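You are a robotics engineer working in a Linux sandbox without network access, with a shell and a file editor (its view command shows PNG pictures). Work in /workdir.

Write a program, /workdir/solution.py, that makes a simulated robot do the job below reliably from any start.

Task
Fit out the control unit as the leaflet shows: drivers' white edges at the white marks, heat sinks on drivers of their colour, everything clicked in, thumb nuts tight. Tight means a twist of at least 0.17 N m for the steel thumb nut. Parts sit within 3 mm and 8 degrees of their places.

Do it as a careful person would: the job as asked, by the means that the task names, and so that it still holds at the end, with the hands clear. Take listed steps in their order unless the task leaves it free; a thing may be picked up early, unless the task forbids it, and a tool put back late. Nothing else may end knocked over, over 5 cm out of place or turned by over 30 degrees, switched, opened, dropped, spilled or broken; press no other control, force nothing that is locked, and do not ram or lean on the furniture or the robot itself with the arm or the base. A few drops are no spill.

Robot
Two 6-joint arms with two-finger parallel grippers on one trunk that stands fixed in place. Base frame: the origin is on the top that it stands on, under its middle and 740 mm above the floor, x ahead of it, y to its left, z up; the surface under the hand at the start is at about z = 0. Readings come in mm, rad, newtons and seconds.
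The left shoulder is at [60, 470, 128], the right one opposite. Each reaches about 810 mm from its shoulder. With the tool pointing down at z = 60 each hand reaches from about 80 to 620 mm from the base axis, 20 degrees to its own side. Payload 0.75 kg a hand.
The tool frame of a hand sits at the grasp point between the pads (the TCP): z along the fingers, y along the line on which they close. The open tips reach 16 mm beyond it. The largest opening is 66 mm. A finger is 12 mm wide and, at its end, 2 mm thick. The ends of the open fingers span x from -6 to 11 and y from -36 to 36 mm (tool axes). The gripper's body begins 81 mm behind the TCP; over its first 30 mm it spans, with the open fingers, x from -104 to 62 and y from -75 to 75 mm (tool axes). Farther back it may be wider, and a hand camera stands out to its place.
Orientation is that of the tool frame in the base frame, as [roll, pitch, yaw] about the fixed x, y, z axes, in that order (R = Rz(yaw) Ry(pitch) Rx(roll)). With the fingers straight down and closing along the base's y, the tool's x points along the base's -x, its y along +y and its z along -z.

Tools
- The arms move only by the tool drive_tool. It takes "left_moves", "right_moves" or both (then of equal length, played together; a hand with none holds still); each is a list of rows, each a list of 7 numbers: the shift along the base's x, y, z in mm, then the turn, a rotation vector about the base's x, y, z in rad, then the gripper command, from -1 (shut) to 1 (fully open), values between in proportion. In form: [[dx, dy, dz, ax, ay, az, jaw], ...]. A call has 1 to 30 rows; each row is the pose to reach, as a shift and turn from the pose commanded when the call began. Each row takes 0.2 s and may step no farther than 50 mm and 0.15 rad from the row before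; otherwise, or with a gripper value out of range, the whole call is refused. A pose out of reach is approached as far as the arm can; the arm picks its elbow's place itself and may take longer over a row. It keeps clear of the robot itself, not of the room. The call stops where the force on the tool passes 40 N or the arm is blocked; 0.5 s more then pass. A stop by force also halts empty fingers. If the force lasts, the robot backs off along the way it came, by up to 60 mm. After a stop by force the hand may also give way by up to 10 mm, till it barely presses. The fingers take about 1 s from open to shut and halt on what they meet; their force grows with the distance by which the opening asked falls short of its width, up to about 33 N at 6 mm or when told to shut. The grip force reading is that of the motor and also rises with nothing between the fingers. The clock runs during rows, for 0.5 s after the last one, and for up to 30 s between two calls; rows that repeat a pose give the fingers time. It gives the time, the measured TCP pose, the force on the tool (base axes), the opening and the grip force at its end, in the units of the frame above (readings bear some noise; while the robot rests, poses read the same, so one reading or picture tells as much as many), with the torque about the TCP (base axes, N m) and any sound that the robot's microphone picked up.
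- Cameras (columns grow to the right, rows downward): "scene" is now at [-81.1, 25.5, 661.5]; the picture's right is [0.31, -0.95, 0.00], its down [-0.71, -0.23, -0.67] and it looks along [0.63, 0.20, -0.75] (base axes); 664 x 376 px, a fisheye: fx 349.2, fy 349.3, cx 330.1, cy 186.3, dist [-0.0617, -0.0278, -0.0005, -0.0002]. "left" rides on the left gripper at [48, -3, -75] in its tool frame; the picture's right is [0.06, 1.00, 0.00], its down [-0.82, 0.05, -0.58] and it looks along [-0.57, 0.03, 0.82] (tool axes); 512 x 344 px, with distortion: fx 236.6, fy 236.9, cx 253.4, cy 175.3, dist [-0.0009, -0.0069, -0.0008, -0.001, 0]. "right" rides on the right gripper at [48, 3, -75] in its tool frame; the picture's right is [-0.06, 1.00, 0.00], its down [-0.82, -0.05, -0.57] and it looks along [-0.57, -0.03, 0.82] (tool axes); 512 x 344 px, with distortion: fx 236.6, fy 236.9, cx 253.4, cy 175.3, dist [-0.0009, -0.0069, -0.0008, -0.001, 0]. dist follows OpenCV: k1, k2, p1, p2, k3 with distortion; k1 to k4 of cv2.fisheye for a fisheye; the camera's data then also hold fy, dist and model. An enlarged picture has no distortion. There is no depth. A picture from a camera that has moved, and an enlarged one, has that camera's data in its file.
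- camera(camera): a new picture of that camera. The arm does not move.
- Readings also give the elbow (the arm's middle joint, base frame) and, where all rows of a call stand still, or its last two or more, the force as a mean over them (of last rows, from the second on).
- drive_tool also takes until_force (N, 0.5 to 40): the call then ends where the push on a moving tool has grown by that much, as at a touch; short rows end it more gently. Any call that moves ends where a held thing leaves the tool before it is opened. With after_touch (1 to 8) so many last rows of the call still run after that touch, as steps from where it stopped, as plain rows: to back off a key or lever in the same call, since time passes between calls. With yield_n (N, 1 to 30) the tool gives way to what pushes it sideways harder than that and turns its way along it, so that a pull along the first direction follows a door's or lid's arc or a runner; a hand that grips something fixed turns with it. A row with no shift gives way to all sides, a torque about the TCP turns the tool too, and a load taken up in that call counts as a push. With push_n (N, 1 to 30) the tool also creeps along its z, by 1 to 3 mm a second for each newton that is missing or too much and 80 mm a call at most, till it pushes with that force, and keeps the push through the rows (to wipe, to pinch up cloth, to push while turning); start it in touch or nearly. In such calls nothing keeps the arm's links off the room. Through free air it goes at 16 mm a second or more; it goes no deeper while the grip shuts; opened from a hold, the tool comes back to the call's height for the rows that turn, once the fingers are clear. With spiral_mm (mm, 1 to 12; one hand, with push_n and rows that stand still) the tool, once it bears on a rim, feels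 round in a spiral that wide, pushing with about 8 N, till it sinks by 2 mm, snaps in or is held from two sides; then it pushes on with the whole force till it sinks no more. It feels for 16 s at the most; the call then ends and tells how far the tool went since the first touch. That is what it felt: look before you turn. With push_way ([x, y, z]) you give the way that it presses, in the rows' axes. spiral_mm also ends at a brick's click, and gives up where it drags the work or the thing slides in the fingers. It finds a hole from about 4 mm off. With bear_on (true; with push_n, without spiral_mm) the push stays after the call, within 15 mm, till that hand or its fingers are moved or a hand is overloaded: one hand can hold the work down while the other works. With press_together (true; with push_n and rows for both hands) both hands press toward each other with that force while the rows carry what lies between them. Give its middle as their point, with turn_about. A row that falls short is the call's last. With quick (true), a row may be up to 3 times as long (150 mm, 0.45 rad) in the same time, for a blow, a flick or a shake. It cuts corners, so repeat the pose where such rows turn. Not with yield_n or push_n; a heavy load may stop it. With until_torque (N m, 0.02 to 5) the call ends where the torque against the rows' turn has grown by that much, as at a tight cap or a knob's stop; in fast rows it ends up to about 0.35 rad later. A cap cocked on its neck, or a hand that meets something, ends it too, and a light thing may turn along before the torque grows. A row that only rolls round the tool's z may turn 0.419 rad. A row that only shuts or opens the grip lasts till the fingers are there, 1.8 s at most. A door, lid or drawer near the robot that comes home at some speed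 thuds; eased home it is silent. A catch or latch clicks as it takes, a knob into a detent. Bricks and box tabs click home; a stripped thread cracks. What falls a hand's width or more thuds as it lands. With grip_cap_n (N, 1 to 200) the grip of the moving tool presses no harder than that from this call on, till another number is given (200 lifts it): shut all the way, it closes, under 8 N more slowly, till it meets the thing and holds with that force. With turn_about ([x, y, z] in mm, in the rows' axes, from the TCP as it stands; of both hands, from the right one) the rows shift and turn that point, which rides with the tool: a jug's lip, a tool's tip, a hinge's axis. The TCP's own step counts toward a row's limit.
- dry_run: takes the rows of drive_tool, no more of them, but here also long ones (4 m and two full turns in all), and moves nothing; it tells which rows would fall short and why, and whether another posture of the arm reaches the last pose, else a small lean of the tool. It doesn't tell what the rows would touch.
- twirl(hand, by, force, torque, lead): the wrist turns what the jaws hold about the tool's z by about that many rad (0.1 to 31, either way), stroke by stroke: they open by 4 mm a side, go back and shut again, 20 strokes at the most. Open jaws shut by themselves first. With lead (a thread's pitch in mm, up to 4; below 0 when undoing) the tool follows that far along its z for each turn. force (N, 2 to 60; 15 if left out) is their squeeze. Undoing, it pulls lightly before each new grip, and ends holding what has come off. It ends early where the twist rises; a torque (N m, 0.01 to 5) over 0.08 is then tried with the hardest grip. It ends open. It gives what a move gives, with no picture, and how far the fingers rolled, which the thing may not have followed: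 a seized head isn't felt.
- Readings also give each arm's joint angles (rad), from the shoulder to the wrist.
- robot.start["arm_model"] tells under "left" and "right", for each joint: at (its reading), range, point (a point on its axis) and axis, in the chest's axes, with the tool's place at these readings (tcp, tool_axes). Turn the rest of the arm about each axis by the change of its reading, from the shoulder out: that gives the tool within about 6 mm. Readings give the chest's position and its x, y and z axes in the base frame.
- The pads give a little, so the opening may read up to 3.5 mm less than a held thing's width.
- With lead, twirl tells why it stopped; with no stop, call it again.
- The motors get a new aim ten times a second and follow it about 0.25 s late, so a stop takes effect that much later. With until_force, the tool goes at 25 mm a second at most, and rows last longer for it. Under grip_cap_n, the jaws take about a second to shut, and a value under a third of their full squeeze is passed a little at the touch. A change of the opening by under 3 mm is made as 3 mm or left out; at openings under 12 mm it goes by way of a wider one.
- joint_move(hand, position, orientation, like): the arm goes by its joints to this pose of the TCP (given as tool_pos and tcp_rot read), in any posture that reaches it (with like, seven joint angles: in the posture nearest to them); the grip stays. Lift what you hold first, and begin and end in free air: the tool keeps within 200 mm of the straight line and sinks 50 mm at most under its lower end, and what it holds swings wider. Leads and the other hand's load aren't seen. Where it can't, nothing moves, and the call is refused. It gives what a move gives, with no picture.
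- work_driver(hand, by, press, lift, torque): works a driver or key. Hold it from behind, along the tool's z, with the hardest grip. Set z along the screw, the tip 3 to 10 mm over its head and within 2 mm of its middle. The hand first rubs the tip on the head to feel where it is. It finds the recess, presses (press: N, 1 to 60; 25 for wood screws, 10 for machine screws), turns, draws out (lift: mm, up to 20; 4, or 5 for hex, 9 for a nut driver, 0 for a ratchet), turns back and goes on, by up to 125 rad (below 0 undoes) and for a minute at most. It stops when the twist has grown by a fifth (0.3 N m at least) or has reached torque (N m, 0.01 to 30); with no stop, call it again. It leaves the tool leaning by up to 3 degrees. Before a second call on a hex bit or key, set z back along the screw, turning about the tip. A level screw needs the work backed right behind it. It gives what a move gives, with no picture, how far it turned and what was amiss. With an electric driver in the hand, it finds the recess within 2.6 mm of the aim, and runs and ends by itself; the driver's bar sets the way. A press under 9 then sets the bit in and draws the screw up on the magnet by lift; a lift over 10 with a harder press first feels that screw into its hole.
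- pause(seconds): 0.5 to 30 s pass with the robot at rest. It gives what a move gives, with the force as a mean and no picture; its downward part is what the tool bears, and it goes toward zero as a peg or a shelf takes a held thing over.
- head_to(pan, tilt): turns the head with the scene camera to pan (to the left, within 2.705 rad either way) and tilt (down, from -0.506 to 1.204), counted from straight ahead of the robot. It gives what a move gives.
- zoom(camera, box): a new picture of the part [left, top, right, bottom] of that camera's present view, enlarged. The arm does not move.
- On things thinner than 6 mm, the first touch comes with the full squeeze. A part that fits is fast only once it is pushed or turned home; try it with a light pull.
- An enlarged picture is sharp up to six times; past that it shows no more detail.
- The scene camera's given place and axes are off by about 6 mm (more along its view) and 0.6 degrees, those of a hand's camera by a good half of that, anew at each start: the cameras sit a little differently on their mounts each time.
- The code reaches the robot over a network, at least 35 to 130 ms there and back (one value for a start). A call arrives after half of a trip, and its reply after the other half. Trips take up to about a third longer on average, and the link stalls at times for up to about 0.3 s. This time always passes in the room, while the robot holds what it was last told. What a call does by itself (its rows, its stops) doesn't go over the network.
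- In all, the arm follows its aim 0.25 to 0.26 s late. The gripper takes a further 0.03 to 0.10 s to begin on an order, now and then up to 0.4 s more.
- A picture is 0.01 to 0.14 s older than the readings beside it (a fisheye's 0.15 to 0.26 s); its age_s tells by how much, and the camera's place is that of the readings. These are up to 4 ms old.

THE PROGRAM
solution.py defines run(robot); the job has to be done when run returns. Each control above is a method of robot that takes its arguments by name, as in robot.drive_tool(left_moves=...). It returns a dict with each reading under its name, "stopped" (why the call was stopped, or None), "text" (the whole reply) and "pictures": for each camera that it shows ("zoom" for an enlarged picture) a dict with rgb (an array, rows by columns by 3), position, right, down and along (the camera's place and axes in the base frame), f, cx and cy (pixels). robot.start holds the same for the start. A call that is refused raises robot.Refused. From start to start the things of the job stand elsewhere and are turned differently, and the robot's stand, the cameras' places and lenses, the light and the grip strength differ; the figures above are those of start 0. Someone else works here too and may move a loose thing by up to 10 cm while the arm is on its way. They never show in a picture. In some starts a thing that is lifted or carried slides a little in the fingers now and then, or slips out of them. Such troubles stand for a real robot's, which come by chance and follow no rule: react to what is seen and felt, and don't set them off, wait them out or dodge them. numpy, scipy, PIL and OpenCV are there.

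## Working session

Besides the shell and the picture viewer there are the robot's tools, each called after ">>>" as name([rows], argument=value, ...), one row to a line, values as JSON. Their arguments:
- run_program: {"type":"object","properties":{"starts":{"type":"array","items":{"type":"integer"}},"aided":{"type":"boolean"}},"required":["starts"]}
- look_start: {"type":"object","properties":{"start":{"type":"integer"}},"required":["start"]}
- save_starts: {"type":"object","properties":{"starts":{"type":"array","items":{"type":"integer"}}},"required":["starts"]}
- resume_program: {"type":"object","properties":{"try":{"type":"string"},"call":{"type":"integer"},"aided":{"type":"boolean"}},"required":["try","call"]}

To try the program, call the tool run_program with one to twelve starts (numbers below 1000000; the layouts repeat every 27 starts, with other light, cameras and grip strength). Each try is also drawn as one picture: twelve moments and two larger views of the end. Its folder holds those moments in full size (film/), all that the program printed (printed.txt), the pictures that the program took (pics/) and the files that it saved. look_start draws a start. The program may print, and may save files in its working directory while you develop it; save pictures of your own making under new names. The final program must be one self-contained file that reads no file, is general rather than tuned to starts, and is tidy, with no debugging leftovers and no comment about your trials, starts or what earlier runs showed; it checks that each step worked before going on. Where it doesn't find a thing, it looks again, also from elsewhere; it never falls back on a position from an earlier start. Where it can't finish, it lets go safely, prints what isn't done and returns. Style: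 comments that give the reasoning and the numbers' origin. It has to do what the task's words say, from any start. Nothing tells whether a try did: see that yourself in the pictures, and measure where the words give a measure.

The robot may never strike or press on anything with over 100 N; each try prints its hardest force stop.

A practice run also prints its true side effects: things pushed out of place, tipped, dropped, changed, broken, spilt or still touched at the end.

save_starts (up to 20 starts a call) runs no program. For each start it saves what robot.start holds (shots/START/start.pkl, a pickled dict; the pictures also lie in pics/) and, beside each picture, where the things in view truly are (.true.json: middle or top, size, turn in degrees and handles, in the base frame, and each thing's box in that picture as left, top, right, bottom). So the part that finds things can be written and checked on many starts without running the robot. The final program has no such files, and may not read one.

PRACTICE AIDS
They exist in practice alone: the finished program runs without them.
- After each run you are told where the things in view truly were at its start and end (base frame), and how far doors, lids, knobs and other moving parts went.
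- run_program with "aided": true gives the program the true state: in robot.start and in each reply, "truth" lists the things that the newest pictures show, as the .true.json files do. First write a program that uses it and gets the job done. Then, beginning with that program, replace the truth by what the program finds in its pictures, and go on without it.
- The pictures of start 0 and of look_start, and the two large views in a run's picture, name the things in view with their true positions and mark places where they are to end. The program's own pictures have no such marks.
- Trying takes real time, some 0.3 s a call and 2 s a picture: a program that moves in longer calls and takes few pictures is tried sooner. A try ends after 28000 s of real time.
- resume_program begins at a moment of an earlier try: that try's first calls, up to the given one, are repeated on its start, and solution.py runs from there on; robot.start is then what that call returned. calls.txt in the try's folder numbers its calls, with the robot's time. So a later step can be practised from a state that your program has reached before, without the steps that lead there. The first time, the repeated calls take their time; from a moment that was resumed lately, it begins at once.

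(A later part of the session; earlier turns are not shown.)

```bash
cd /workdir && cat src/70_skills.py
```

```text
# ------------------------------------------------------------------ seeing, taking and fitting a part

GOOD = 0.45     # least share of its edges that a thing must show to count as seen; true fits show 0.6 to 0.9
NUT_OPENING = 32
# How far above the bridge the fingertips take a nut, whose top is 13 mm above it. They slide down by some 5 mm as they turn it.
NUT_GRIP = 6, 11
NUT_TWIST = 0.17 + 0.025 + 0.03     # N m: the task's twist, the roll joint's own friction and the reading's noise


def highest(twists):
    """A nut keeps the highest twist that it was given; two readings of it guard against their noise."""
    return sum(sorted(twists)[-2:]) / 2


class Watcher(Planner):
    """Looks at things from close by, with the hands' cameras."""

    def near(self, point, distance, but=None):
        return [(shape, T) for shape, T in self.bodies(but) if shape.distance(carry(inv(T), [point]))[0] < distance]

    def see_loose(self, arm, part, spread, place=None):
        """Finds a loose part within so many mm of where it is thought to be, or of that place."""
        middle = carry(part.T, part.shape.middle) if place is None else place
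        if norm((middle - carry(self.unit @ part.seat, part.shape.middle))[:2]) < 8 and part.kind != 'nut':
            found = self.see_seated(arm, part)
            if found.score > 0.55:
                part.T = found.T
                return True
        view, hand = arm.look(middle, part.shape.radius + spread + 4), arm.bodies()
        for shape, T in self.racks.items():
            if spread > 15 and nearest(middle[None], [(shape, T)]) < 40:
                loose = [(p.shape, p.T) for p in self.parts if p.T is not None]
                level = flat(*T[:2, 3], yaw_of(T))
                found = fit(view, shape, level, stiffness([6, 6, 1.5, 0.3, 0.3, 2], level[:3, :3]), 6, loose + hand, hand)
                log('  rack', found.score, found.count, gap(T, found.T))
                if found.score > GOOD and found.count > 60:
                    self.racks[shape] = found.T
        known, spot = self.near(middle, 100 + spread, but=part), spot_under(middle, self.unit)
        propped = nearest(middle[None], known, 200) < part.shape.radius + max(spread - 20, 5)
        best, standing = None, [(UNIT, self.unit), *self.seated(), *self.racks.items()]
        own, others = [] if part.T is None else [[part.T]], [part.usual_poses(spot), part.any_poses(spot)]
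        for guesses in others + own if spread > 15 else own + others:
            if best and best.score > (0.68 if propped else 0.55):
                break
            sigmas = [4, 4, 4, 12, 12, 12] if propped or best else [4, 4, 1.5, *[0.1 if part.kind == 'nut' else 1] * 2, 10]
            found = locate(view, part.shape, guesses, spread, sigmas, known, hand, tries=4 + len(guesses) // 50, edges=propped)
            for _ in range(2):
                found.T = fit(view, part.shape, found.T, stiffness(sigmas, found.T[:3, :3]), 1.0, known + hand, hand).T
            still = fit(view, part.shape, found.T, stiffness([0.1] * 6), 0.1, known + hand, hand)
            # A few edges can fit by chance. Nothing hovers, or lies inside the table or another thing, pins aside.
            points = carry(found.T, part.shape.edge_at)
            body, borne = points[part.shape.edge_at[:, 2] >= 0], min(points[:, 2].min(), nearest(points, standing)) < 9
            found.score = still.score * (still.count > 70 and borne and min(body[:, 2].min() + 3, nearest(body, standing)) > -4.5)
            found.worth = found.score + 0.2 * np.clip(found.share, 0, 1) * (found.score > 0)
            log('  see', part.name, len(guesses), found.score, found.share, carry(found.T, part.shape.middle), 'moved', carry(found.T, part.shape.middle) - middle,
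                'tilt', np.arccos(np.abs(found.T[2, :3]).max()) / DEG)
            if best is None or found.worth > best.worth + 0.04:
                best = found
        # A lamp's glare can wash its colours out, so less is asked of a part that shows just where it was seen before.
        T = best.T if part.T is None else part.turned_like(best.T, part.T)
        expected = part.T is not None and norm(carry(T, part.shape.middle) - middle) < 7 and norm(gap(part.T, T)[3:]) < 20 * DEG
        if best.worth < GOOD + (-0.07 if expected else 0.04) or best.share < (-0.05 if expected or best.score > 0.55 else 0.08):
            part.missed.append(middle)
            return False
        if part.kind == 'fuse' and T[2, 2] > 0.8 and not propped:
            # From above, a fuse that stands on its blades shows its direction but hardly its distance.
            eye, top = view.T[:3, 3], carry(T, UP * part.shape.high[2])
            top = eye + (top - eye) * (eye[2] - part.shape.high[2] - part.rim) / (eye - top)[2]
            T = part.resting(rz(yaw_of(T)), top * [1, 1, 0])
        part.T = T
        return True

    def look_from(self, place, distance, number):
        """Takes a free hand to where it sees a place from that distance; another number gives another side."""
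        for arm in sorted(self.arms, key=lambda arm: norm(place - SHOULDER[arm.side])):
            postures = [] if arm.held else self.viewpoints(arm, place, distance, 3)
            if postures:
                self.park(self.other(arm))
                arm.open_to(66)
                self.travel(arm, postures[number % len(postures)])
                arm.follow([arm.aim] * 3)
                return arm
        return None

    def inspect(self, part, place, spread=25):
        """Goes and looks for the part within so many mm of a place."""
        place = spot_under(place, self.unit) + [0, 0, 8]
        arm = self.look_from(place, 140 + part.shape.radius + spread, part.misses(place))
        return arm is not None and self.see_loose(arm, part, spread, place)

    def glance(self, part, place):
        """The spots within 120 mm of a place where something unknown has the part's colours."""
        arm = self.look_from(place, 280, len(part.missed) // 8)
        if arm is None:
            return []
        known = self.near(place, 300, but=part) + arm.bodies()
        spots = Patch(arm.look(place, 125), place, 60, 60, known, 7, False).spots(part.paints)
        log('  glance', place, spots)
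        return [spot for spot in spots if nearest(spot[None], [(LEAFLET, self.leaflet), *self.fixed[-1:]]) > 5]

    def search(self, part):
        """Looks for a part that the scene camera has missed: where there are hints of it, then where the arms and the
        unit stand in that camera's way, on the unit and the racks, and at last all over the table."""
        def suspects():
            yield from (hint for hint in part.hints if part.misses(hint) < 2)
            for place in places:
                yield from (spot for spot in self.glance(part, place) if part.misses(spot) < 3)
            yield from (carry(T, (x, 0, 0)) for T in self.racks.values() for x in range(-100, 101, 40))

        part.T, last = None, part.hints[0] if part.hints else np.zeros(3)
        middle = self.unit[:3, 3]
        places = [place * [1, 1, 0] + [100, 0.3 * place[1], 0] for place in SHOULDER.values()]
        places += [middle + 130 * unit(middle), middle + PCB_TOP * UP] + [T[:3, 3] for T in self.racks.values()]
        places += sorted((np.array([x, y, 0.0]) for x in (30, 200, 370, 540) for y in range(-595, 596, 170)), key=lambda place: norm(place - last))
        if not any(self.inspect(part, place) for place in suspects()):
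            raise Trouble(f'the {part.name} is nowhere to be seen')

    def see_held(self, arm, view=None):
        """Finds how the part sits between the fingers. It may have slid along the pads and turned about the line between them."""
        part, T, hand = arm.held, arm.T, arm.bodies()[:1]
        view = view or arm.look(carry(T @ arm.grip, part.shape.corners), 10)
        expected, known = T @ arm.taken, self.near(T[:3, 3], 150) + hand
        if part.kind == 'nut':
            # Its knurls blur its size, so the picture only tells its direction. On the tool's axis, that gives its depth.
            found = best_fit(view, part.shape, [expected @ shift(z=z) for z in (0, -2, 2, -4, 4)],
                             stiffness([0.05, 0.05, 3, 0.1, 0.1, 0.1]), 1.5, known, hand)
            log('  held nut', found.score, found.count, gap(expected, found.T))
            # One that sits askew shows less than 0.4 of its edges; but so may any in a poor light.
            if found.score < 0.43 - 0.1 * part.doubts:
                arm.grasp, part.doubts = arm.grasp._replace(cost=CARRY_ONLY), part.doubts + 1
            arm.grip = inv(T) @ found.T
            return
        prior = stiffness([1.5, 0.7, 0.8, 1.5, 3, 1.5], arm.taken[:3, :3])

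        def turned(angle):
            return T @ shift(*TIP) @ pose(ry(angle * DEG)) @ shift(*-TIP) @ arm.taken

        # Seen from one side, a pose that is turned and nearer fits almost as well as the true one. So each look
        # starts afresh from the grip as it was taken, and another grip has to fit clearly better.
        best = fit(view, part.shape, expected, prior, 1.2, known, hand)
        log('  held', part.name, best.score, best.count, gap(inv(arm.taken), inv(best.T) @ T) / [1, 1, 1, DEG, DEG, DEG], 'opening', arm.opening)
        before = fit(view, part.shape, T @ arm.grip, stiffness([0.03] * 6), 0.1, known, hand)
        log('   before', before.score)
        if arm.grip is not arm.taken and before.score > best.score - 0.03:
            best = before
        if best.score < 0.6:
            fits = [fit(view, part.shape, turned(a), prior / 4, 2.5, known, hand, expected) for a in (0, -7, 7)]
            fits.append(locate(view, part.shape, [turned(a) for a in range(-40, 41, 8)], 8, [3, 3, 3, 6, 6, 6], known, hand, level=False))
            again = max((fit(view, part.shape, T @ arm.centred(inv(T) @ found.T), prior, 1.0, known, hand) for found in fits),
                        key=lambda f: f.score)
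            turn = norm(gap(expected, part.turned_like(again.T, expected))[3:]) / DEG
            log('  held again', again.score, again.count, gap(inv(arm.taken), inv(again.T) @ T) / [1, 1, 1, DEG, DEG, DEG])
            if again.score > max(best.score + 0.15 + 0.005 * turn, 0.5) and again.count > 0.6 * best.count:
                best = again
                arm.hold(part, arm.grasp, part.turned_like(inv(T) @ best.T, arm.taken))
        arm.grip = part.turned_like(inv(T) @ best.T, arm.taken) if best.score > 0.25 else arm.taken

    def see_unit(self, arm, view):
        """Finds the unit from the piece of it in the view. It is light, and may have slid by some mm under a push."""
        def level(T):
            return flat(*T[:2, 3], yaw_of(T))

        hand = arm.bodies()
        found = fit(view, UNIT, self.unit, stiffness([3, 3, 0.7, 0.2, 0.2, 1]), 2.5, self.seated() + hand, hand, level(self.unit), 1000)
        if found.score < 0.55:
            for step_xy in itertools.product((0, -5, 5, -10, 10), repeat=2):
                self.unit, before = shift(*step_xy) @ self.unit, self.unit
                again = fit(view, UNIT, self.unit, stiffness([8, 8, 0.7, 0.2, 0.2, 3]), 3.5, self.seated() + hand, hand, level(self.unit))
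                found, self.unit = max(found, again, key=lambda f: f.score - 0.05 * (f is again)), before
        log('  unit', found.score, found.count, gap(self.unit, found.T) / [1, 1, 1, DEG, DEG, DEG], 'z', found.T[2, 3])
        if found.score < 0.38:
            raise Lost('the unit is not where it was')
        self.unit = found.T

    def see_seated(self, arm, part):
        """Finds a part that was let go of in its seat."""
        view = arm.look(carry(self.unit @ part.seat, part.shape.corners), 20)
        self.see_unit(arm, view)
        seat, hand = self.unit @ part.seat, arm.bodies()
        lean = min(5 * DEG, 3 / part.shape.radius)
        starts = [EYE] + [shift(z=1) @ pose(R(side * lean)) for R in (rx, ry) for side in SIDES]
        starts += [] if part.clicked else [shift(z=2.5), shift(z=min(part.rim, 5))]
        found = best_fit(view, part.shape, [seat @ start for start in starts], stiffness([1, 1, 0.6 if part.clicked else 1.5, 3, 3, 3]),
                         1.5, [(UNIT, self.unit), *self.seated(part), *hand], hand)
        log('  seated', part.name, found.score, found.count, gap(seat, found.T) / [1, 1, 1, DEG, DEG, DEG])
        return found

    def nut_height(self, arm, part):
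        """How far above the bridge a nut stands on its stud."""
        view = arm.look(carry(self.unit @ part.seat, (0, 0, NUT_TOP)), 45)
        self.see_unit(arm, view)
        seat, hand = self.unit @ part.seat, arm.bodies()
        found = max((fit(view, part.shape, seat @ shift(z=height), stiffness([0.2, 0.2, 3, 0.1, 0.1, 0.1]), 1.5,
                         [(UNIT, self.unit), *self.seated(part), *hand], hand) for height in (0, 3, 6)), key=lambda f: f.score)
        log('  nut height', found.score, gap(seat, found.T))
        if found.score < 0.2:
            part.seated = False
            raise Lost(f'the {part.name} is not on its stud')
        return gap(seat, found.T)[2]


class Worker(Watcher):
    """Handles the parts."""

    def close_on(self, arm, part, T, grasp, look):
        """Brings the open fingers round the part at T and shuts them. look() gives its pose from close by."""
        # The tips stop 6 mm short of the part's nearest corner for the last look.
        corners = part.shape.corners[np.linalg.norm(part.shape.corners - grasp.T[:3, 3], axis=1) < 50]
        short = TIP[2] - carry(inv(grasp.T), corners)[:, 2].min(initial=0) + 6
        for _ in range(3):
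            way = (T @ grasp.T)[:3, 2]
            arm.settle(pulled_back(T @ grasp.T, short), way)
            T = look()
            miss = gap(arm.T @ shift(*TIP), pulled_back(T @ grasp.T, short) @ shift(*TIP))
            if norm(miss[:2]) < 3.0 and norm(miss[3:5]) < 4 * DEG and abs(miss[5]) < 6 * DEG:
                break
        target, opening = T @ grasp.T, arm.opening

        def to_go():
            return (carry(target, TIP) - carry(arm.T, TIP)) @ way

        arm.trim(target, way, TIP, 15, 0.7)
        for spare in (3.0, 0.3):
            arm.steer(target, way, TIP, max(to_go() - spare, 0))
        if to_go() > 1.2:
            arm.steer(target, way, TIP, min(to_go(), 3))
        arm.trim(target, way, TIP, 15, 1.3)
        log('  at part', gap(T @ grasp.T, arm.T) / [1, 1, 1, DEG, DEG, DEG], arm.reading('force'))
        if to_go() > 2.5:
            self.let_go(arm, opening, -way)
            raise Trouble(f'the fingers do not get round the {part.name}')
        arm.open_to(0)
        log('  shut', arm.opening, arm.reading('gripper_force'), gap(T @ grasp.T, arm.T) / [1, 1, 1, DEG, DEG, DEG])
        # The pads give by up to 3.5 mm.
        if not max(grasp.width - (4.5 if grasp.cost < ASIDE_ONLY else 12), 1.5) < arm.opening < grasp.width + 2:
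            shut = arm.opening
            self.let_go(arm, opening, -way)
< truncated lines 239-402 >
...opening, self.bodies())[0] > 0
                and self.options(arm, part, [T], [arm.grasp._replace(T=inv(arm.grip))], part.rim + 5.5 - height))

    def press(self, arm, point, forces):
        """Presses down with that point of the tool, harder step by step, until something snaps."""
        heard, place = len(self.link.sounds), carry(arm.T, point)
        for force in forces:
            try:
                arm.follow([arm.bearing(point, force, place)] * 3)
            except Stopped:
                break
            log('    press', force, arm.reading('force'), carry(arm.T, TIP))
            if self.link.snapped(heard) or norm(arm.reading('force')) > 35 or norm((carry(arm.T, point) - place)[:2]) > 3.5:
                break

    def height(self, arm, seat):
        return gap(self.unit @ seat, arm.T @ arm.grip)[2]

    def astray(self, arm, seat):
        return norm(gap(self.unit @ seat, arm.T @ arm.grip)[:2])

    def give_up(self, arm, reason):
        """The part is to be laid down and taken anew."""
        arm.grasp = arm.grasp._replace(cost=CARRY_ONLY)
        raise Trouble(f'the {arm.held.name} {reason}')

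    def refused(self, arm):
        """The part is to be tried again, and after every third time taken anew."""
        arm.held.refusals += 1
        if arm.held.refusals % 3 == 0:
            self.give_up(arm, 'does not go in')
        raise Trouble(f'the {arm.held.name} has not gone in')

    def leave(self, option, part):
        """Lets go of a part in its seat."""
        part.seated = True
        option.arm.relax()
        self.let_go(option.arm, option.opening, UP)

    def walk_in(self, arm, seat):
        """Lowers a part into its socket, whose funnels end about 3 mm above the seat and whose catch is 2 mm above it."""
        part, point, level = arm.held, arm.grip[:3, 3], 2.6

        def above(height):
            log('  height', gap(self.unit @ seat, arm.T @ arm.grip) / [1, 1, 1, DEG, DEG, DEG], arm.reading('force'))
            return part.rim and self.height(arm, seat) > height and not self.link.snapped(part.heard)

        arm.dip(point, max(self.height(arm, seat) - part.rim, 0), 4)
        place = carry(arm.T, point)
        for force in (6, 8):
            if above(level):
                arm.dip(point, 0, force)
        if above(part.rim + 3):
            self.give_up(arm, 'is not held as it seems')
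        # Pins bind in a funnel rather than slide down it; rocking walks them down.
        for force in (8, 8, 10, 10, 12, 12, 14):
            if not above(level):
                break
            if self.astray(arm, seat) > 2.5:
                # Either it has slid off the socket, or its pins have dragged the unit along.
                self.see_unit(arm, arm.look(carry(self.unit @ seat, UP * part.rim), part.shape.radius + 25))
                if self.astray(arm, seat) > 3.5:
                    self.refused(arm)
                place, level = carry(arm.T, point), 3.7
            if self.height(arm, seat) > level:
                arm.rock(point, force, place)
        if not self.link.snapped(part.heard):
            self.press(arm, point, (8, 13, 18) if self.height(arm, seat) > 4 else (8, 13, 18, 22, 26))
        # Once its pins are in, lifting it would lift the unit: then it is rather pressed home afterwards.
        if above(min(4, part.rim - 1.4)):
            self.refused(arm)

    def click_in(self, option, seat):
        arm, part = option.arm, option.arm.held
        part.heard = len(self.link.sounds)
        try:
            self.walk_in(arm, seat)
        except Trouble:
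            if not self.link.snapped(part.heard):
                raise
        log('  sounds', self.link.sounds[part.heard:])
        self.leave(option, part)
        self.finish(arm, part)

    def finish(self, arm, part):
        """Checks a part that was left in its seat, and presses it home if it has not clicked or is not level."""
        for turn in range(4):
            part.clicked = self.link.snapped(part.heard)
            found = self.see_seated(arm, part)
            seat, seen = self.unit @ part.seat, found.score > 0.4
            off = gap(seat, found.T if seen else seat)
            home = seen and norm(off[:3]) < (2, 2.5, 3, 3)[turn] and norm(off[3:]) < (4.5, 6, 8, 8)[turn] * DEG
            hopeless = norm(off[:2]) > 2.5 or off[2] > max(part.rim - 1, 3.5) or (found.score < 0.3 and not part.clicked)
            if (part.clicked and home) or hopeless or turn == 3 - part.clicked:
                break
            pokes = [option for hand in self.arms for option in self.options(hand, part, [seat], pokes_of(part, off[3:]), 12)]
            if pokes:
                arm = self.poke(part, min(pokes, key=lambda option: option.cost + 1.5 * (option.arm is not arm)), min(off[2], 4))
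        # What has clicked holds fast. What has sunk past the catch under three full pushes has clicked unheard.
        part.fitted = self.link.snapped(part.heard) or bool(turn == 3 and home and part.rim and off[2] < 1)
        if not part.fitted:
            part.seated, part.T = False, seat @ step(off)
            raise Trouble(f'the {part.name} has not clicked in')

    def poke(self, part, option, height):
        """Presses down, with the shut fingertips, a part that stands so much too high."""
        arm, target = option.arm, shift(z=height) @ option.T @ option.grasp.T

        def drop():
            return (carry(arm.T, TIP) - carry(target, TIP))[2]

        self.park(self.other(arm))
        self.travel(arm, arm.solve(arm.within_reach(shift(z=30) @ target)))
        arm.open_to(0)
        arm.settle(shift(z=8) @ target, -UP)
        arm.trim(target, -UP, TIP, 5, 0.5, drop())
        arm.dip(TIP, drop(), 5)
        self.press(arm, TIP, (8, 14) if self.link.snapped(part.heard) else (8, 14, 20, 26, 32))
        arm.relax()
        self.let_go(arm, 0, UP)
        arm.open_to(36)
        return arm

    def feel_on(self, arm, seat):
        """Lowers the bridge or a nut past the studs' tops. Where it bears on them, it is lifted and tried a little aside."""
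        part, point = arm.held, arm.grip[:3, 3]
        probes = [np.zeros(3)] + [1.5 * rz(k * np.pi / 3)[:, 0] for k in (0, 3, 1, 4, 2, 5)]
        # A nut's depth in the fingers is unsure, so a first touch beside the hole finds the stud's top.
        probes, top = ([4 * np.eye(3)[arm.grasp.axis], probes[0], *probes], -np.inf) if part.kind == 'nut' else (probes, part.rim)

        def astray():
            # A nut that bears on one side of its stud slides off it, and sinks beside it.
            return self.astray(arm, seat) * (part.kind == 'nut')

        def below(level):
            log('  height', gap(self.unit @ seat, arm.T @ arm.grip) / [1, 1, 1, DEG, DEG, DEG], arm.reading('force'))
            return self.height(arm, seat) < level and astray() < 4

        for k, probe in enumerate(probes):
            if k and norm(gap(self.unit @ seat, arm.T @ arm.grip)[3:5]) > 4 * DEG:
                break
            for _ in range(4):
                if k and self.height(arm, seat) < top + 1.5:
                    arm.dip(point, self.height(arm, seat) - top - 4, 0)
            if probe.any() or k:
                arm.trim(self.unit @ seat @ shift(*probe) @ shift(z=part.rim) @ inv(arm.grip), -UP, point, part.shape.radius, 0.3,
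                         self.height(arm, seat) - part.rim)
            arm.dip(point, max(self.height(arm, seat) - part.rim, 0), 4)
            if not below(top - 1.8):
                arm.dip(point, 0, 6)
            if below(top - 1.8):
                return
            touch = self.height(arm, seat)
            # A nut that seems to lie deep in the fingers rather lies off their axis: the camera sees both alike.
            if top == -np.inf and touch < part.rim - 2.7 and part.detours < 4:
                self.give_up(arm, 'is not held as it seems')
            if top > -np.inf and astray() < 2.2:
                arm.rock(point, 8, carry(arm.T, point))
                if below(touch - 1):
                    return
            top = max(top, touch)
        self.give_up(arm, 'does not go on')

    def set_on_studs(self, option, seat):
        arm, part = option.arm, option.arm.held
        self.feel_on(arm, seat)
        for _ in range(5):
            arm.steer(self.unit @ seat @ inv(arm.grip), -UP, arm.grip[:3, 3], np.clip(self.height(arm, seat) + 1, 0, 5))
            log('  height', gap(self.unit @ seat, arm.T @ arm.grip) / [1, 1, 1, DEG, DEG, DEG], arm.reading('force'))
        self.press(arm, arm.grip[:3, 3], (4, 8))
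        self.leave(option, part)
        self.check_bridge(arm, part)

    def check_bridge(self, arm, part):
        found = self.see_seated(arm, part)
        seat, seen = self.unit @ part.seat, found.score > 0.4
        part.fitted = seen and np.abs(carry(inv(seat) @ found.T, part.shape.corners) - part.shape.corners).max() < 3
        if not part.fitted:
            part.seated, part.T = False, found.T if seen else seat
            raise Trouble(f'the {part.name} has not gone down on the studs')

    def screw_on(self, option, seat):
        arm, part = option.arm, option.arm.held
        self.feel_on(arm, seat)
        arm.held, part.seated = None, True
        self.tighten(arm, part)

    def return_to(self, part):
        """Goes on with a part that was left in its seat when a mishap came in between."""
        options = self.fittings(part)
        if not options:
            raise Trouble(f'no hand reaches the {part.name}')
        arm, seat = options[0].arm, inv(self.unit) @ options[0].T
        point, level = TIP * [0, 0, 1], carry(options[0].T, UP * np.mean(NUT_GRIP))[2]

        def target():
            return self.unit @ seat @ options[0].grasp.T

        self.park(self.other(arm))
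        arm.open_to(NUT_OPENING + 6)
        if part.kind == 'nut':
            self.prepare_rolls(options[0])
        self.travel(arm, arm.dipped(arm.solve(target()), point, level + 50))
        if part.kind != 'nut':
            arm.follow([arm.aim] * 2)
            return (self.check_bridge if part.kind == 'bridge' else self.finish)(arm, part)
        for height in (45, 20):
            arm.come_in(arm.place(arm.dipped(arm.solve(target()), point, level + height)), -UP)
            self.nut_height(arm, part)
        arm.trim(target(), -UP, point, 15, 0.7, carry(arm.T, point)[2] - level)
        arm.dip(point, carry(arm.T, point)[2] - level, 0)
        self.keep_height(arm, part, *NUT_GRIP)
        arm.open_to(0)
        self.tighten(arm, part)

    def tips(self, arm, part):
        """How far the fingertips are above the part's seat."""
        return carry(inv(self.unit @ part.seat) @ arm.T, TIP)[2]

    def keep_height(self, arm, part, low, high):
        """Brings the fingertips between these heights. While the shoulder sticks, more is asked of it."""
        extra = 0
        for _ in range(7):
            before = self.tips(arm, part)
            if low < before < high:
                return
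            drop = before - (low + high) / 2
            arm.dip(TIP, drop + np.copysign(extra, drop), 0, arm.aim)
            extra = extra + 2 if (before - self.tips(arm, part)) / drop < 0.3 else 0
        if not low - 2 < self.tips(arm, part) < high + 2:
            raise Stopped(f'the {arm.side} hand does not keep its height')

    def tighten(self, arm, part):
        """Tightens the nut that the fingers hold on its stud, lets go of it and checks that it is down."""
        twists = []
        try:
            self.run_down(arm, part, twists)
        except Stopped as stop:
            print(f'Amiss: {stop}.')
        # The roll keeps its twist till the fingers open: taken back, it might undo the nut a little.
        with contextlib.suppress(Stopped):
            arm.relax(but=ROLL_JOINT)
        self.let_go(arm, NUT_OPENING + 6, UP)
        part.fitted = self.nut_height(arm, part) < 2.5 and highest(twists) > NUT_TWIST
        if part.fitted:
            print(f'The {part.name} is tight: the wrist reads {highest(twists):.2f} N m.')

    def run_down(self, arm, part, twists):
        """Runs the nut down with the roll joint alone, while the other joints stay stuck where they are, and adds the
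        last twists to the list. Strokes of three quarters of a turn, or of one where there is no room, make each grip
        square to the last: so the fingers keep the hand centred. The pads slip at about 0.25 N m, and that is the
        twist the nut gets."""
        def roll(angle, **options):
            reply = arm.roll_to(angle, **options)
            # A load of 10 N and the friction keep the elbow 30 mrad from its aim at most.
            if abs(arm.aim - arm.q)[2] > 0.06:
                arm.forget_aim()
                raise Stopped(f'the {arm.side} arm has swung as it rolled')
            # Tips that touch the bridge feel its drag rather than the nut's.
            return -arm.T[:3, 2] @ reply[f'{arm.side}_ft_torque'] * (self.tips(arm, part) > 2)

        def ease_shoulder():
            arm.follow([np.where(SHOULDER_JOINT, arm.q, arm.aim)] * 2)

        opening, around = NUT_OPENING + 6, [(LEAFLET, self.leaflet), (HAND_BODY, self.other(arm).T)]
        strokes = [(-2.5, 1.5 * np.pi - 2.5)] + [(arm.q[5] + a, arm.q[5] + a + np.pi / 2) for a in np.linspace(-np.pi / 2, 0, 5)]
        first, last = max(strokes, key=lambda s: min(self.roll_room(arm, np.linspace(s[0], s[1] + 0.6, 20), opening, around), 6)
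                          - 9 * (s[0] < -2.8 or s[1] > 2.3))
        # On the way back the open tips have to clear the bridge; a stretched arm rises or sinks by some mm as it rolls.
        clear = (11, 20) if arm.q[2] < STRETCHED else NUT_GRIP
        arm.relax()
        # Its M6 thread goes 1 mm a turn and has 6 mm to go.
        for _ in range(round(9 * 2 * np.pi / (last - first))):
            if not arm.rests or not 19 < arm.opening < 26:
                return
            # Unless the hand leans on it, the nut draws the light unit up off the table or turns it.
            arm.dip(TIP, 0, 4, arm.aim)
            try:
                roll(max(last, arm.aim[5]), until_torque=0.15)
            except Stopped as stop:
                if 'torque' not in str(stop):
                    raise
                # After some 0.8 rad of slipping, the pads would have worked their way off the nut.
                arm.dip(TIP, 0, 5)
                while len(twists) < 4 or (len(twists) < 6 and highest(twists) <= NUT_TWIST):
                    twists.append(roll(arm.aim[5] + 0.1))
                log('  twists', np.array(twists), self.tips(arm, part))
                return
            log('  stroke', self.tips(arm, part), carry(inv(self.unit @ part.seat) @ arm.T, [0, 0, 16])[:2], arm.q[5], arm.opening)
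            ease_shoulder()
            arm.open_to(opening)
            self.keep_height(arm, part, *clear)
            ease_shoulder()
            roll(first)
            self.keep_height(arm, part, *NUT_GRIP)
            arm.open_to(0)
```

```bash
cd /workdir && sed -n 236,405p src/70_skills.py
```

```text
        if not max(grasp.width - (4.5 if grasp.cost < ASIDE_ONLY else 12), 1.5) < arm.opening < grasp.width + 2:
            shut = arm.opening
            self.let_go(arm, opening, -way)
            raise Trouble(f'the fingers shut to {shut} mm on the {part.name}')
        arm.hold(part, grasp, inv(arm.T) @ T)

    def approach(self, option, part, dearer):
        """Goes to where the option begins and looks at the part. Tells whether it is still good, or at most that much dearer."""
        arm, grasp = option.arm, option.grasp
        part.T = option.T
        self.park(self.other(arm))
        arm.open_to(min(option.opening + 20, 66))
        self.travel(arm, arm.solve(arm.within_reach(pulled_back(part.T @ grasp.T, 45))))
        arm.follow([arm.aim] * 2)
        if not self.see_loose(arm, part, 25):
            part.failures[arm.side, grasp.number] += 1
            raise Lost(f'the {part.name} is not where it was')
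        again = self.options(arm, part, [part.T], [grasp], 8)
        return bool(again) and again[0].cost < option.cost + dearer and norm(gap(option.T, part.T)[3:]) < 20 * DEG

    def take(self, option, part):
        arm = option.arm

        def look():
            if not self.see_loose(arm, part, 4):
                raise Lost(f'the {part.name} is not where it was')
            return part.T

        part.failures[arm.side, option.grasp.number] += 1
        arm.open_to(option.opening)
        self.close_on(arm, part, part.T, option.grasp, look)
        if part.kind == 'nut' and option.grasp.cost < CARRY_ONLY:
            self.centre(arm)
        arm.withdraw(UP, 25)
        part.failures[arm.side, option.grasp.number] -= 1
        self.see_held(arm)

    def roll_room(self, arm, angles, opening, bodies):
        """The least room that the hand has at these angles of its roll joint."""
        return min(min(self.clearance(arm, np.r_[arm.q[:5], angle], opening, bodies)) for angle in angles)

    def centre(self, arm):
        """Grips a nut that stands on the table again, a quarter turn on. That pushes it onto the axis of the wrist."""
        part, bodies, start, depth = arm.held, self.bodies(), arm.aim, arm.grip[2, 3]
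        turns = [turn for turn in (np.pi / 2, -np.pi / 2) if abs(start[5] + turn) < HIGHEST[5]]
        turn = max(turns, key=lambda turn: self.roll_room(arm, start[5] + np.linspace(0, turn, 7), NUT_OPENING, bodies))
        if self.roll_room(arm, start[5] + np.linspace(0, turn, 7), NUT_OPENING, bodies) < 0.5:
            arm.grasp = arm.grasp._replace(cost=CARRY_ONLY)
            return
        arm.open_to(NUT_OPENING)
        arm.roll_to(start[5] + turn)
        arm.open_to(0)
        arm.hold(part, arm.grasp, pose(arm.grip[:3, :3], (-arm.flange[0, 3], 0, depth)))

    def prepare_rolls(self, option):
        """An arm that is to turn a nut on a far stud first tries its rolls in the free air above it."""
        arm, target = option.arm, option.T @ option.grasp.T
        if arm.solve(target)[2] < STRETCHED and not arm.aligned:
            self.park(self.other(arm))
            self.travel(arm, arm.solve(arm.within_reach(shift(z=70) @ target, 22)))
            arm.follow([arm.aim] * 2)
            turn, bodies = -np.copysign(2.8, arm.aim[5]), self.bodies()
            for share in (1, 0.5, -0.5):
                angles = arm.aim[5] + np.linspace(0, share * turn, 12)
                if abs(angles[-1]) < HIGHEST[5] and self.roll_room(arm, angles, arm.opening, bodies) > 15:
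                    return arm.align([share * turn / 2, share * turn])

    def let_go(self, arm, opening, way):
        """Opens the fingers and draws them off along way."""
        arm.held, arm.aligned = None, False
        arm.open_to(opening)
        arm.withdraw(way, 40)
        arm.rested()

    def lay_down(self, option):
        arm, part = option.arm, option.arm.held

        def target(height):
            return shift(z=height) @ option.T @ inv(arm.grip)

        def lowest():
            return min(carry(arm.T @ arm.grip, part.shape.corners)[:, 2].min(), carry(arm.T, hand_points(round(arm.opening))[0])[:, 2].min())

        self.park(self.other(arm))
        self.travel(arm, arm.solve(arm.within_reach(target(30))))
        arm.settle(target(10), -UP)
        self.see_held(arm)
        for spare in (3, 0):
            start = arm.T
            arm.glide([shift(z=-d * max(lowest() - spare, 0)) @ start for d in (0.5, 1)])
        part.T = part.resting(option.T[:3, :3], carry(arm.T @ arm.grip, part.shape.middle) * [1, 1, 0])
        part.detours += 1
        self.let_go(arm, option.opening, UP)

    def hand_over(self, giver, meeting, option):
        """The other hand takes the part from the giver at the meeting pose, by the option's grasp."""
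        part, taker, grasp = giver.held, option.arm, option.grasp
        error = EYE     # the two arms' calibrations differ by a little

        def look(spread):
            nonlocal error
            giver.check(self.link.last)
            expected = error @ giver.T @ giver.grip
            view, own = taker.look(carry(expected, part.shape.middle), part.shape.radius + spread + 8), taker.bodies()
            theirs, held = giver.bodies()
            found = fit(view, theirs[0], error @ theirs[1], stiffness([spread] * 3 + [0.5] * 3), spread, [(part.shape, expected), *own], own)
            log('  giver', found.score, found.count, gap(error @ theirs[1], found.T) / [1, 1, 1, DEG, DEG, DEG])
            if found.score > 0.35:
                error = found.T @ inv(theirs[1])
            hands = [(theirs[0], error @ theirs[1]), *own]
            steps = itertools.product((0, -1.5, 1.5, -4, 4)[:3 if found.score > 0.35 and spread < 3 else 5], repeat=2)
            found = best_fit(view, part.shape, [shift(*view.T[:3, :2] @ s) @ error @ held[1] for s in steps],
                             stiffness([1, 1, 1, 1.5, 1.5, 1.5]), 1.5, hands, hands)
            log('  given', found.score, found.count, gap(error @ held[1], found.T) / [1, 1, 1, DEG, DEG, DEG])
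            if found.score < 0.25:
                raise Trouble(f'the {taker.side} hand does not see the {part.name}')
            return found.T

        self.park(taker)
        self.travel(giver, giver.solve(meeting @ inv(giver.grip)))
        giver.follow([giver.aim] * 3)
        self.see_held(giver)
        taker.open_to(max(grasp.width + 12, 15))
        T = giver.T @ giver.grip
        self.travel(taker, taker.solve(pulled_back(T @ grasp.T, 55)))
        taker.follow([taker.aim] * 2)
        self.close_on(taker, part, look(6), grasp, lambda: look(2))
        self.let_go(giver, giver.grasp.width + 12, -giver.T[:3, 2])
        taker.glide([pulled_back(taker.T, d) for d in (5, 15, 30)])
        self.see_held(taker)

    def line_up(self, arm, seat):
        """Brings the held part to where a dip takes it into the mouth of its seat, which is given in the unit's frame."""
        part, mouth = arm.held, max(arm.held.rim - 1, 0)

        def target(height):
            return self.unit @ shift(z=height) @ seat @ inv(arm.grip)

        def miss():
            q = arm.dipped(arm.q, arm.grip[:3, 3], carry(self.unit @ seat, (0, 0, mouth))[2])
            log('  miss', gap(self.unit @ shift(z=mouth) @ seat, arm.place(q) @ arm.grip) / [1, 1, 1, DEG, DEG, DEG], self.height(arm, seat) - part.rim)
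            return gap(self.unit @ shift(z=mouth) @ seat, arm.place(q) @ arm.grip)

        self.park(self.other(arm))
        self.travel(arm, arm.solve(arm.within_reach(target(part.rim + 33))))
        for turn in range(5):
            off = miss()
            if not turn or norm(off[:2]) > 3.5 or norm(off[3:5]) > (1 + 0.5 * turn) * DEG or self.height(arm, seat) < part.rim + 2:
                level = carry(self.unit @ seat, (0, 0, part.rim + 7))[2]
                arm.settle(arm.place(arm.dipped(arm.solve(target(mouth)), arm.grip[:3, 3], level)), -UP)
            arm.trim(target(mouth), -UP, arm.grip[:3, 3], part.shape.radius, 0.35 if turn else 1, self.height(arm, seat) - mouth)
            view = arm.look(carry(self.unit @ seat, [(0, 0, 0), (0, 0, part.rim + 20)]), part.shape.radius + 16)
            self.see_unit(arm, view)
            self.see_held(arm, view)
            if not self.still_fits(arm, seat):
                self.give_up(arm, 'has slid in the fingers')
            off = miss()
            if norm(off[:2]) + abs(off[5]) * part.shape.radius < 0.8 and norm(off[3:5]) < (1.5 + 0.5 * turn) * DEG:
                return

    def still_fits(self, arm, seat):
        """Whether the part can be set in as it is now held; the last 2.5 mm can be pressed afterwards."""
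        part, meant = arm.held, inv(arm.grasp.T)
        height = part.rim if part.kind == 'nut' else 2.5
        T = self.unit @ shift(z=height) @ seat
        return (arm.grasp.cost < CARRY_ONLY and norm(gap(meant, part.turned_like(arm.grip, meant))[3:]) < 12 * DEG
                and self.clearance(arm, arm.solve(T @ inv(arm.grip)), arm.opening, self.bodies())[0] > 0
                and self.options(arm, part, [T], [arm.grasp._replace(T=inv(arm.grip))], part.rim + 5.5 - height))

    def press(self, arm, point, forces):
```

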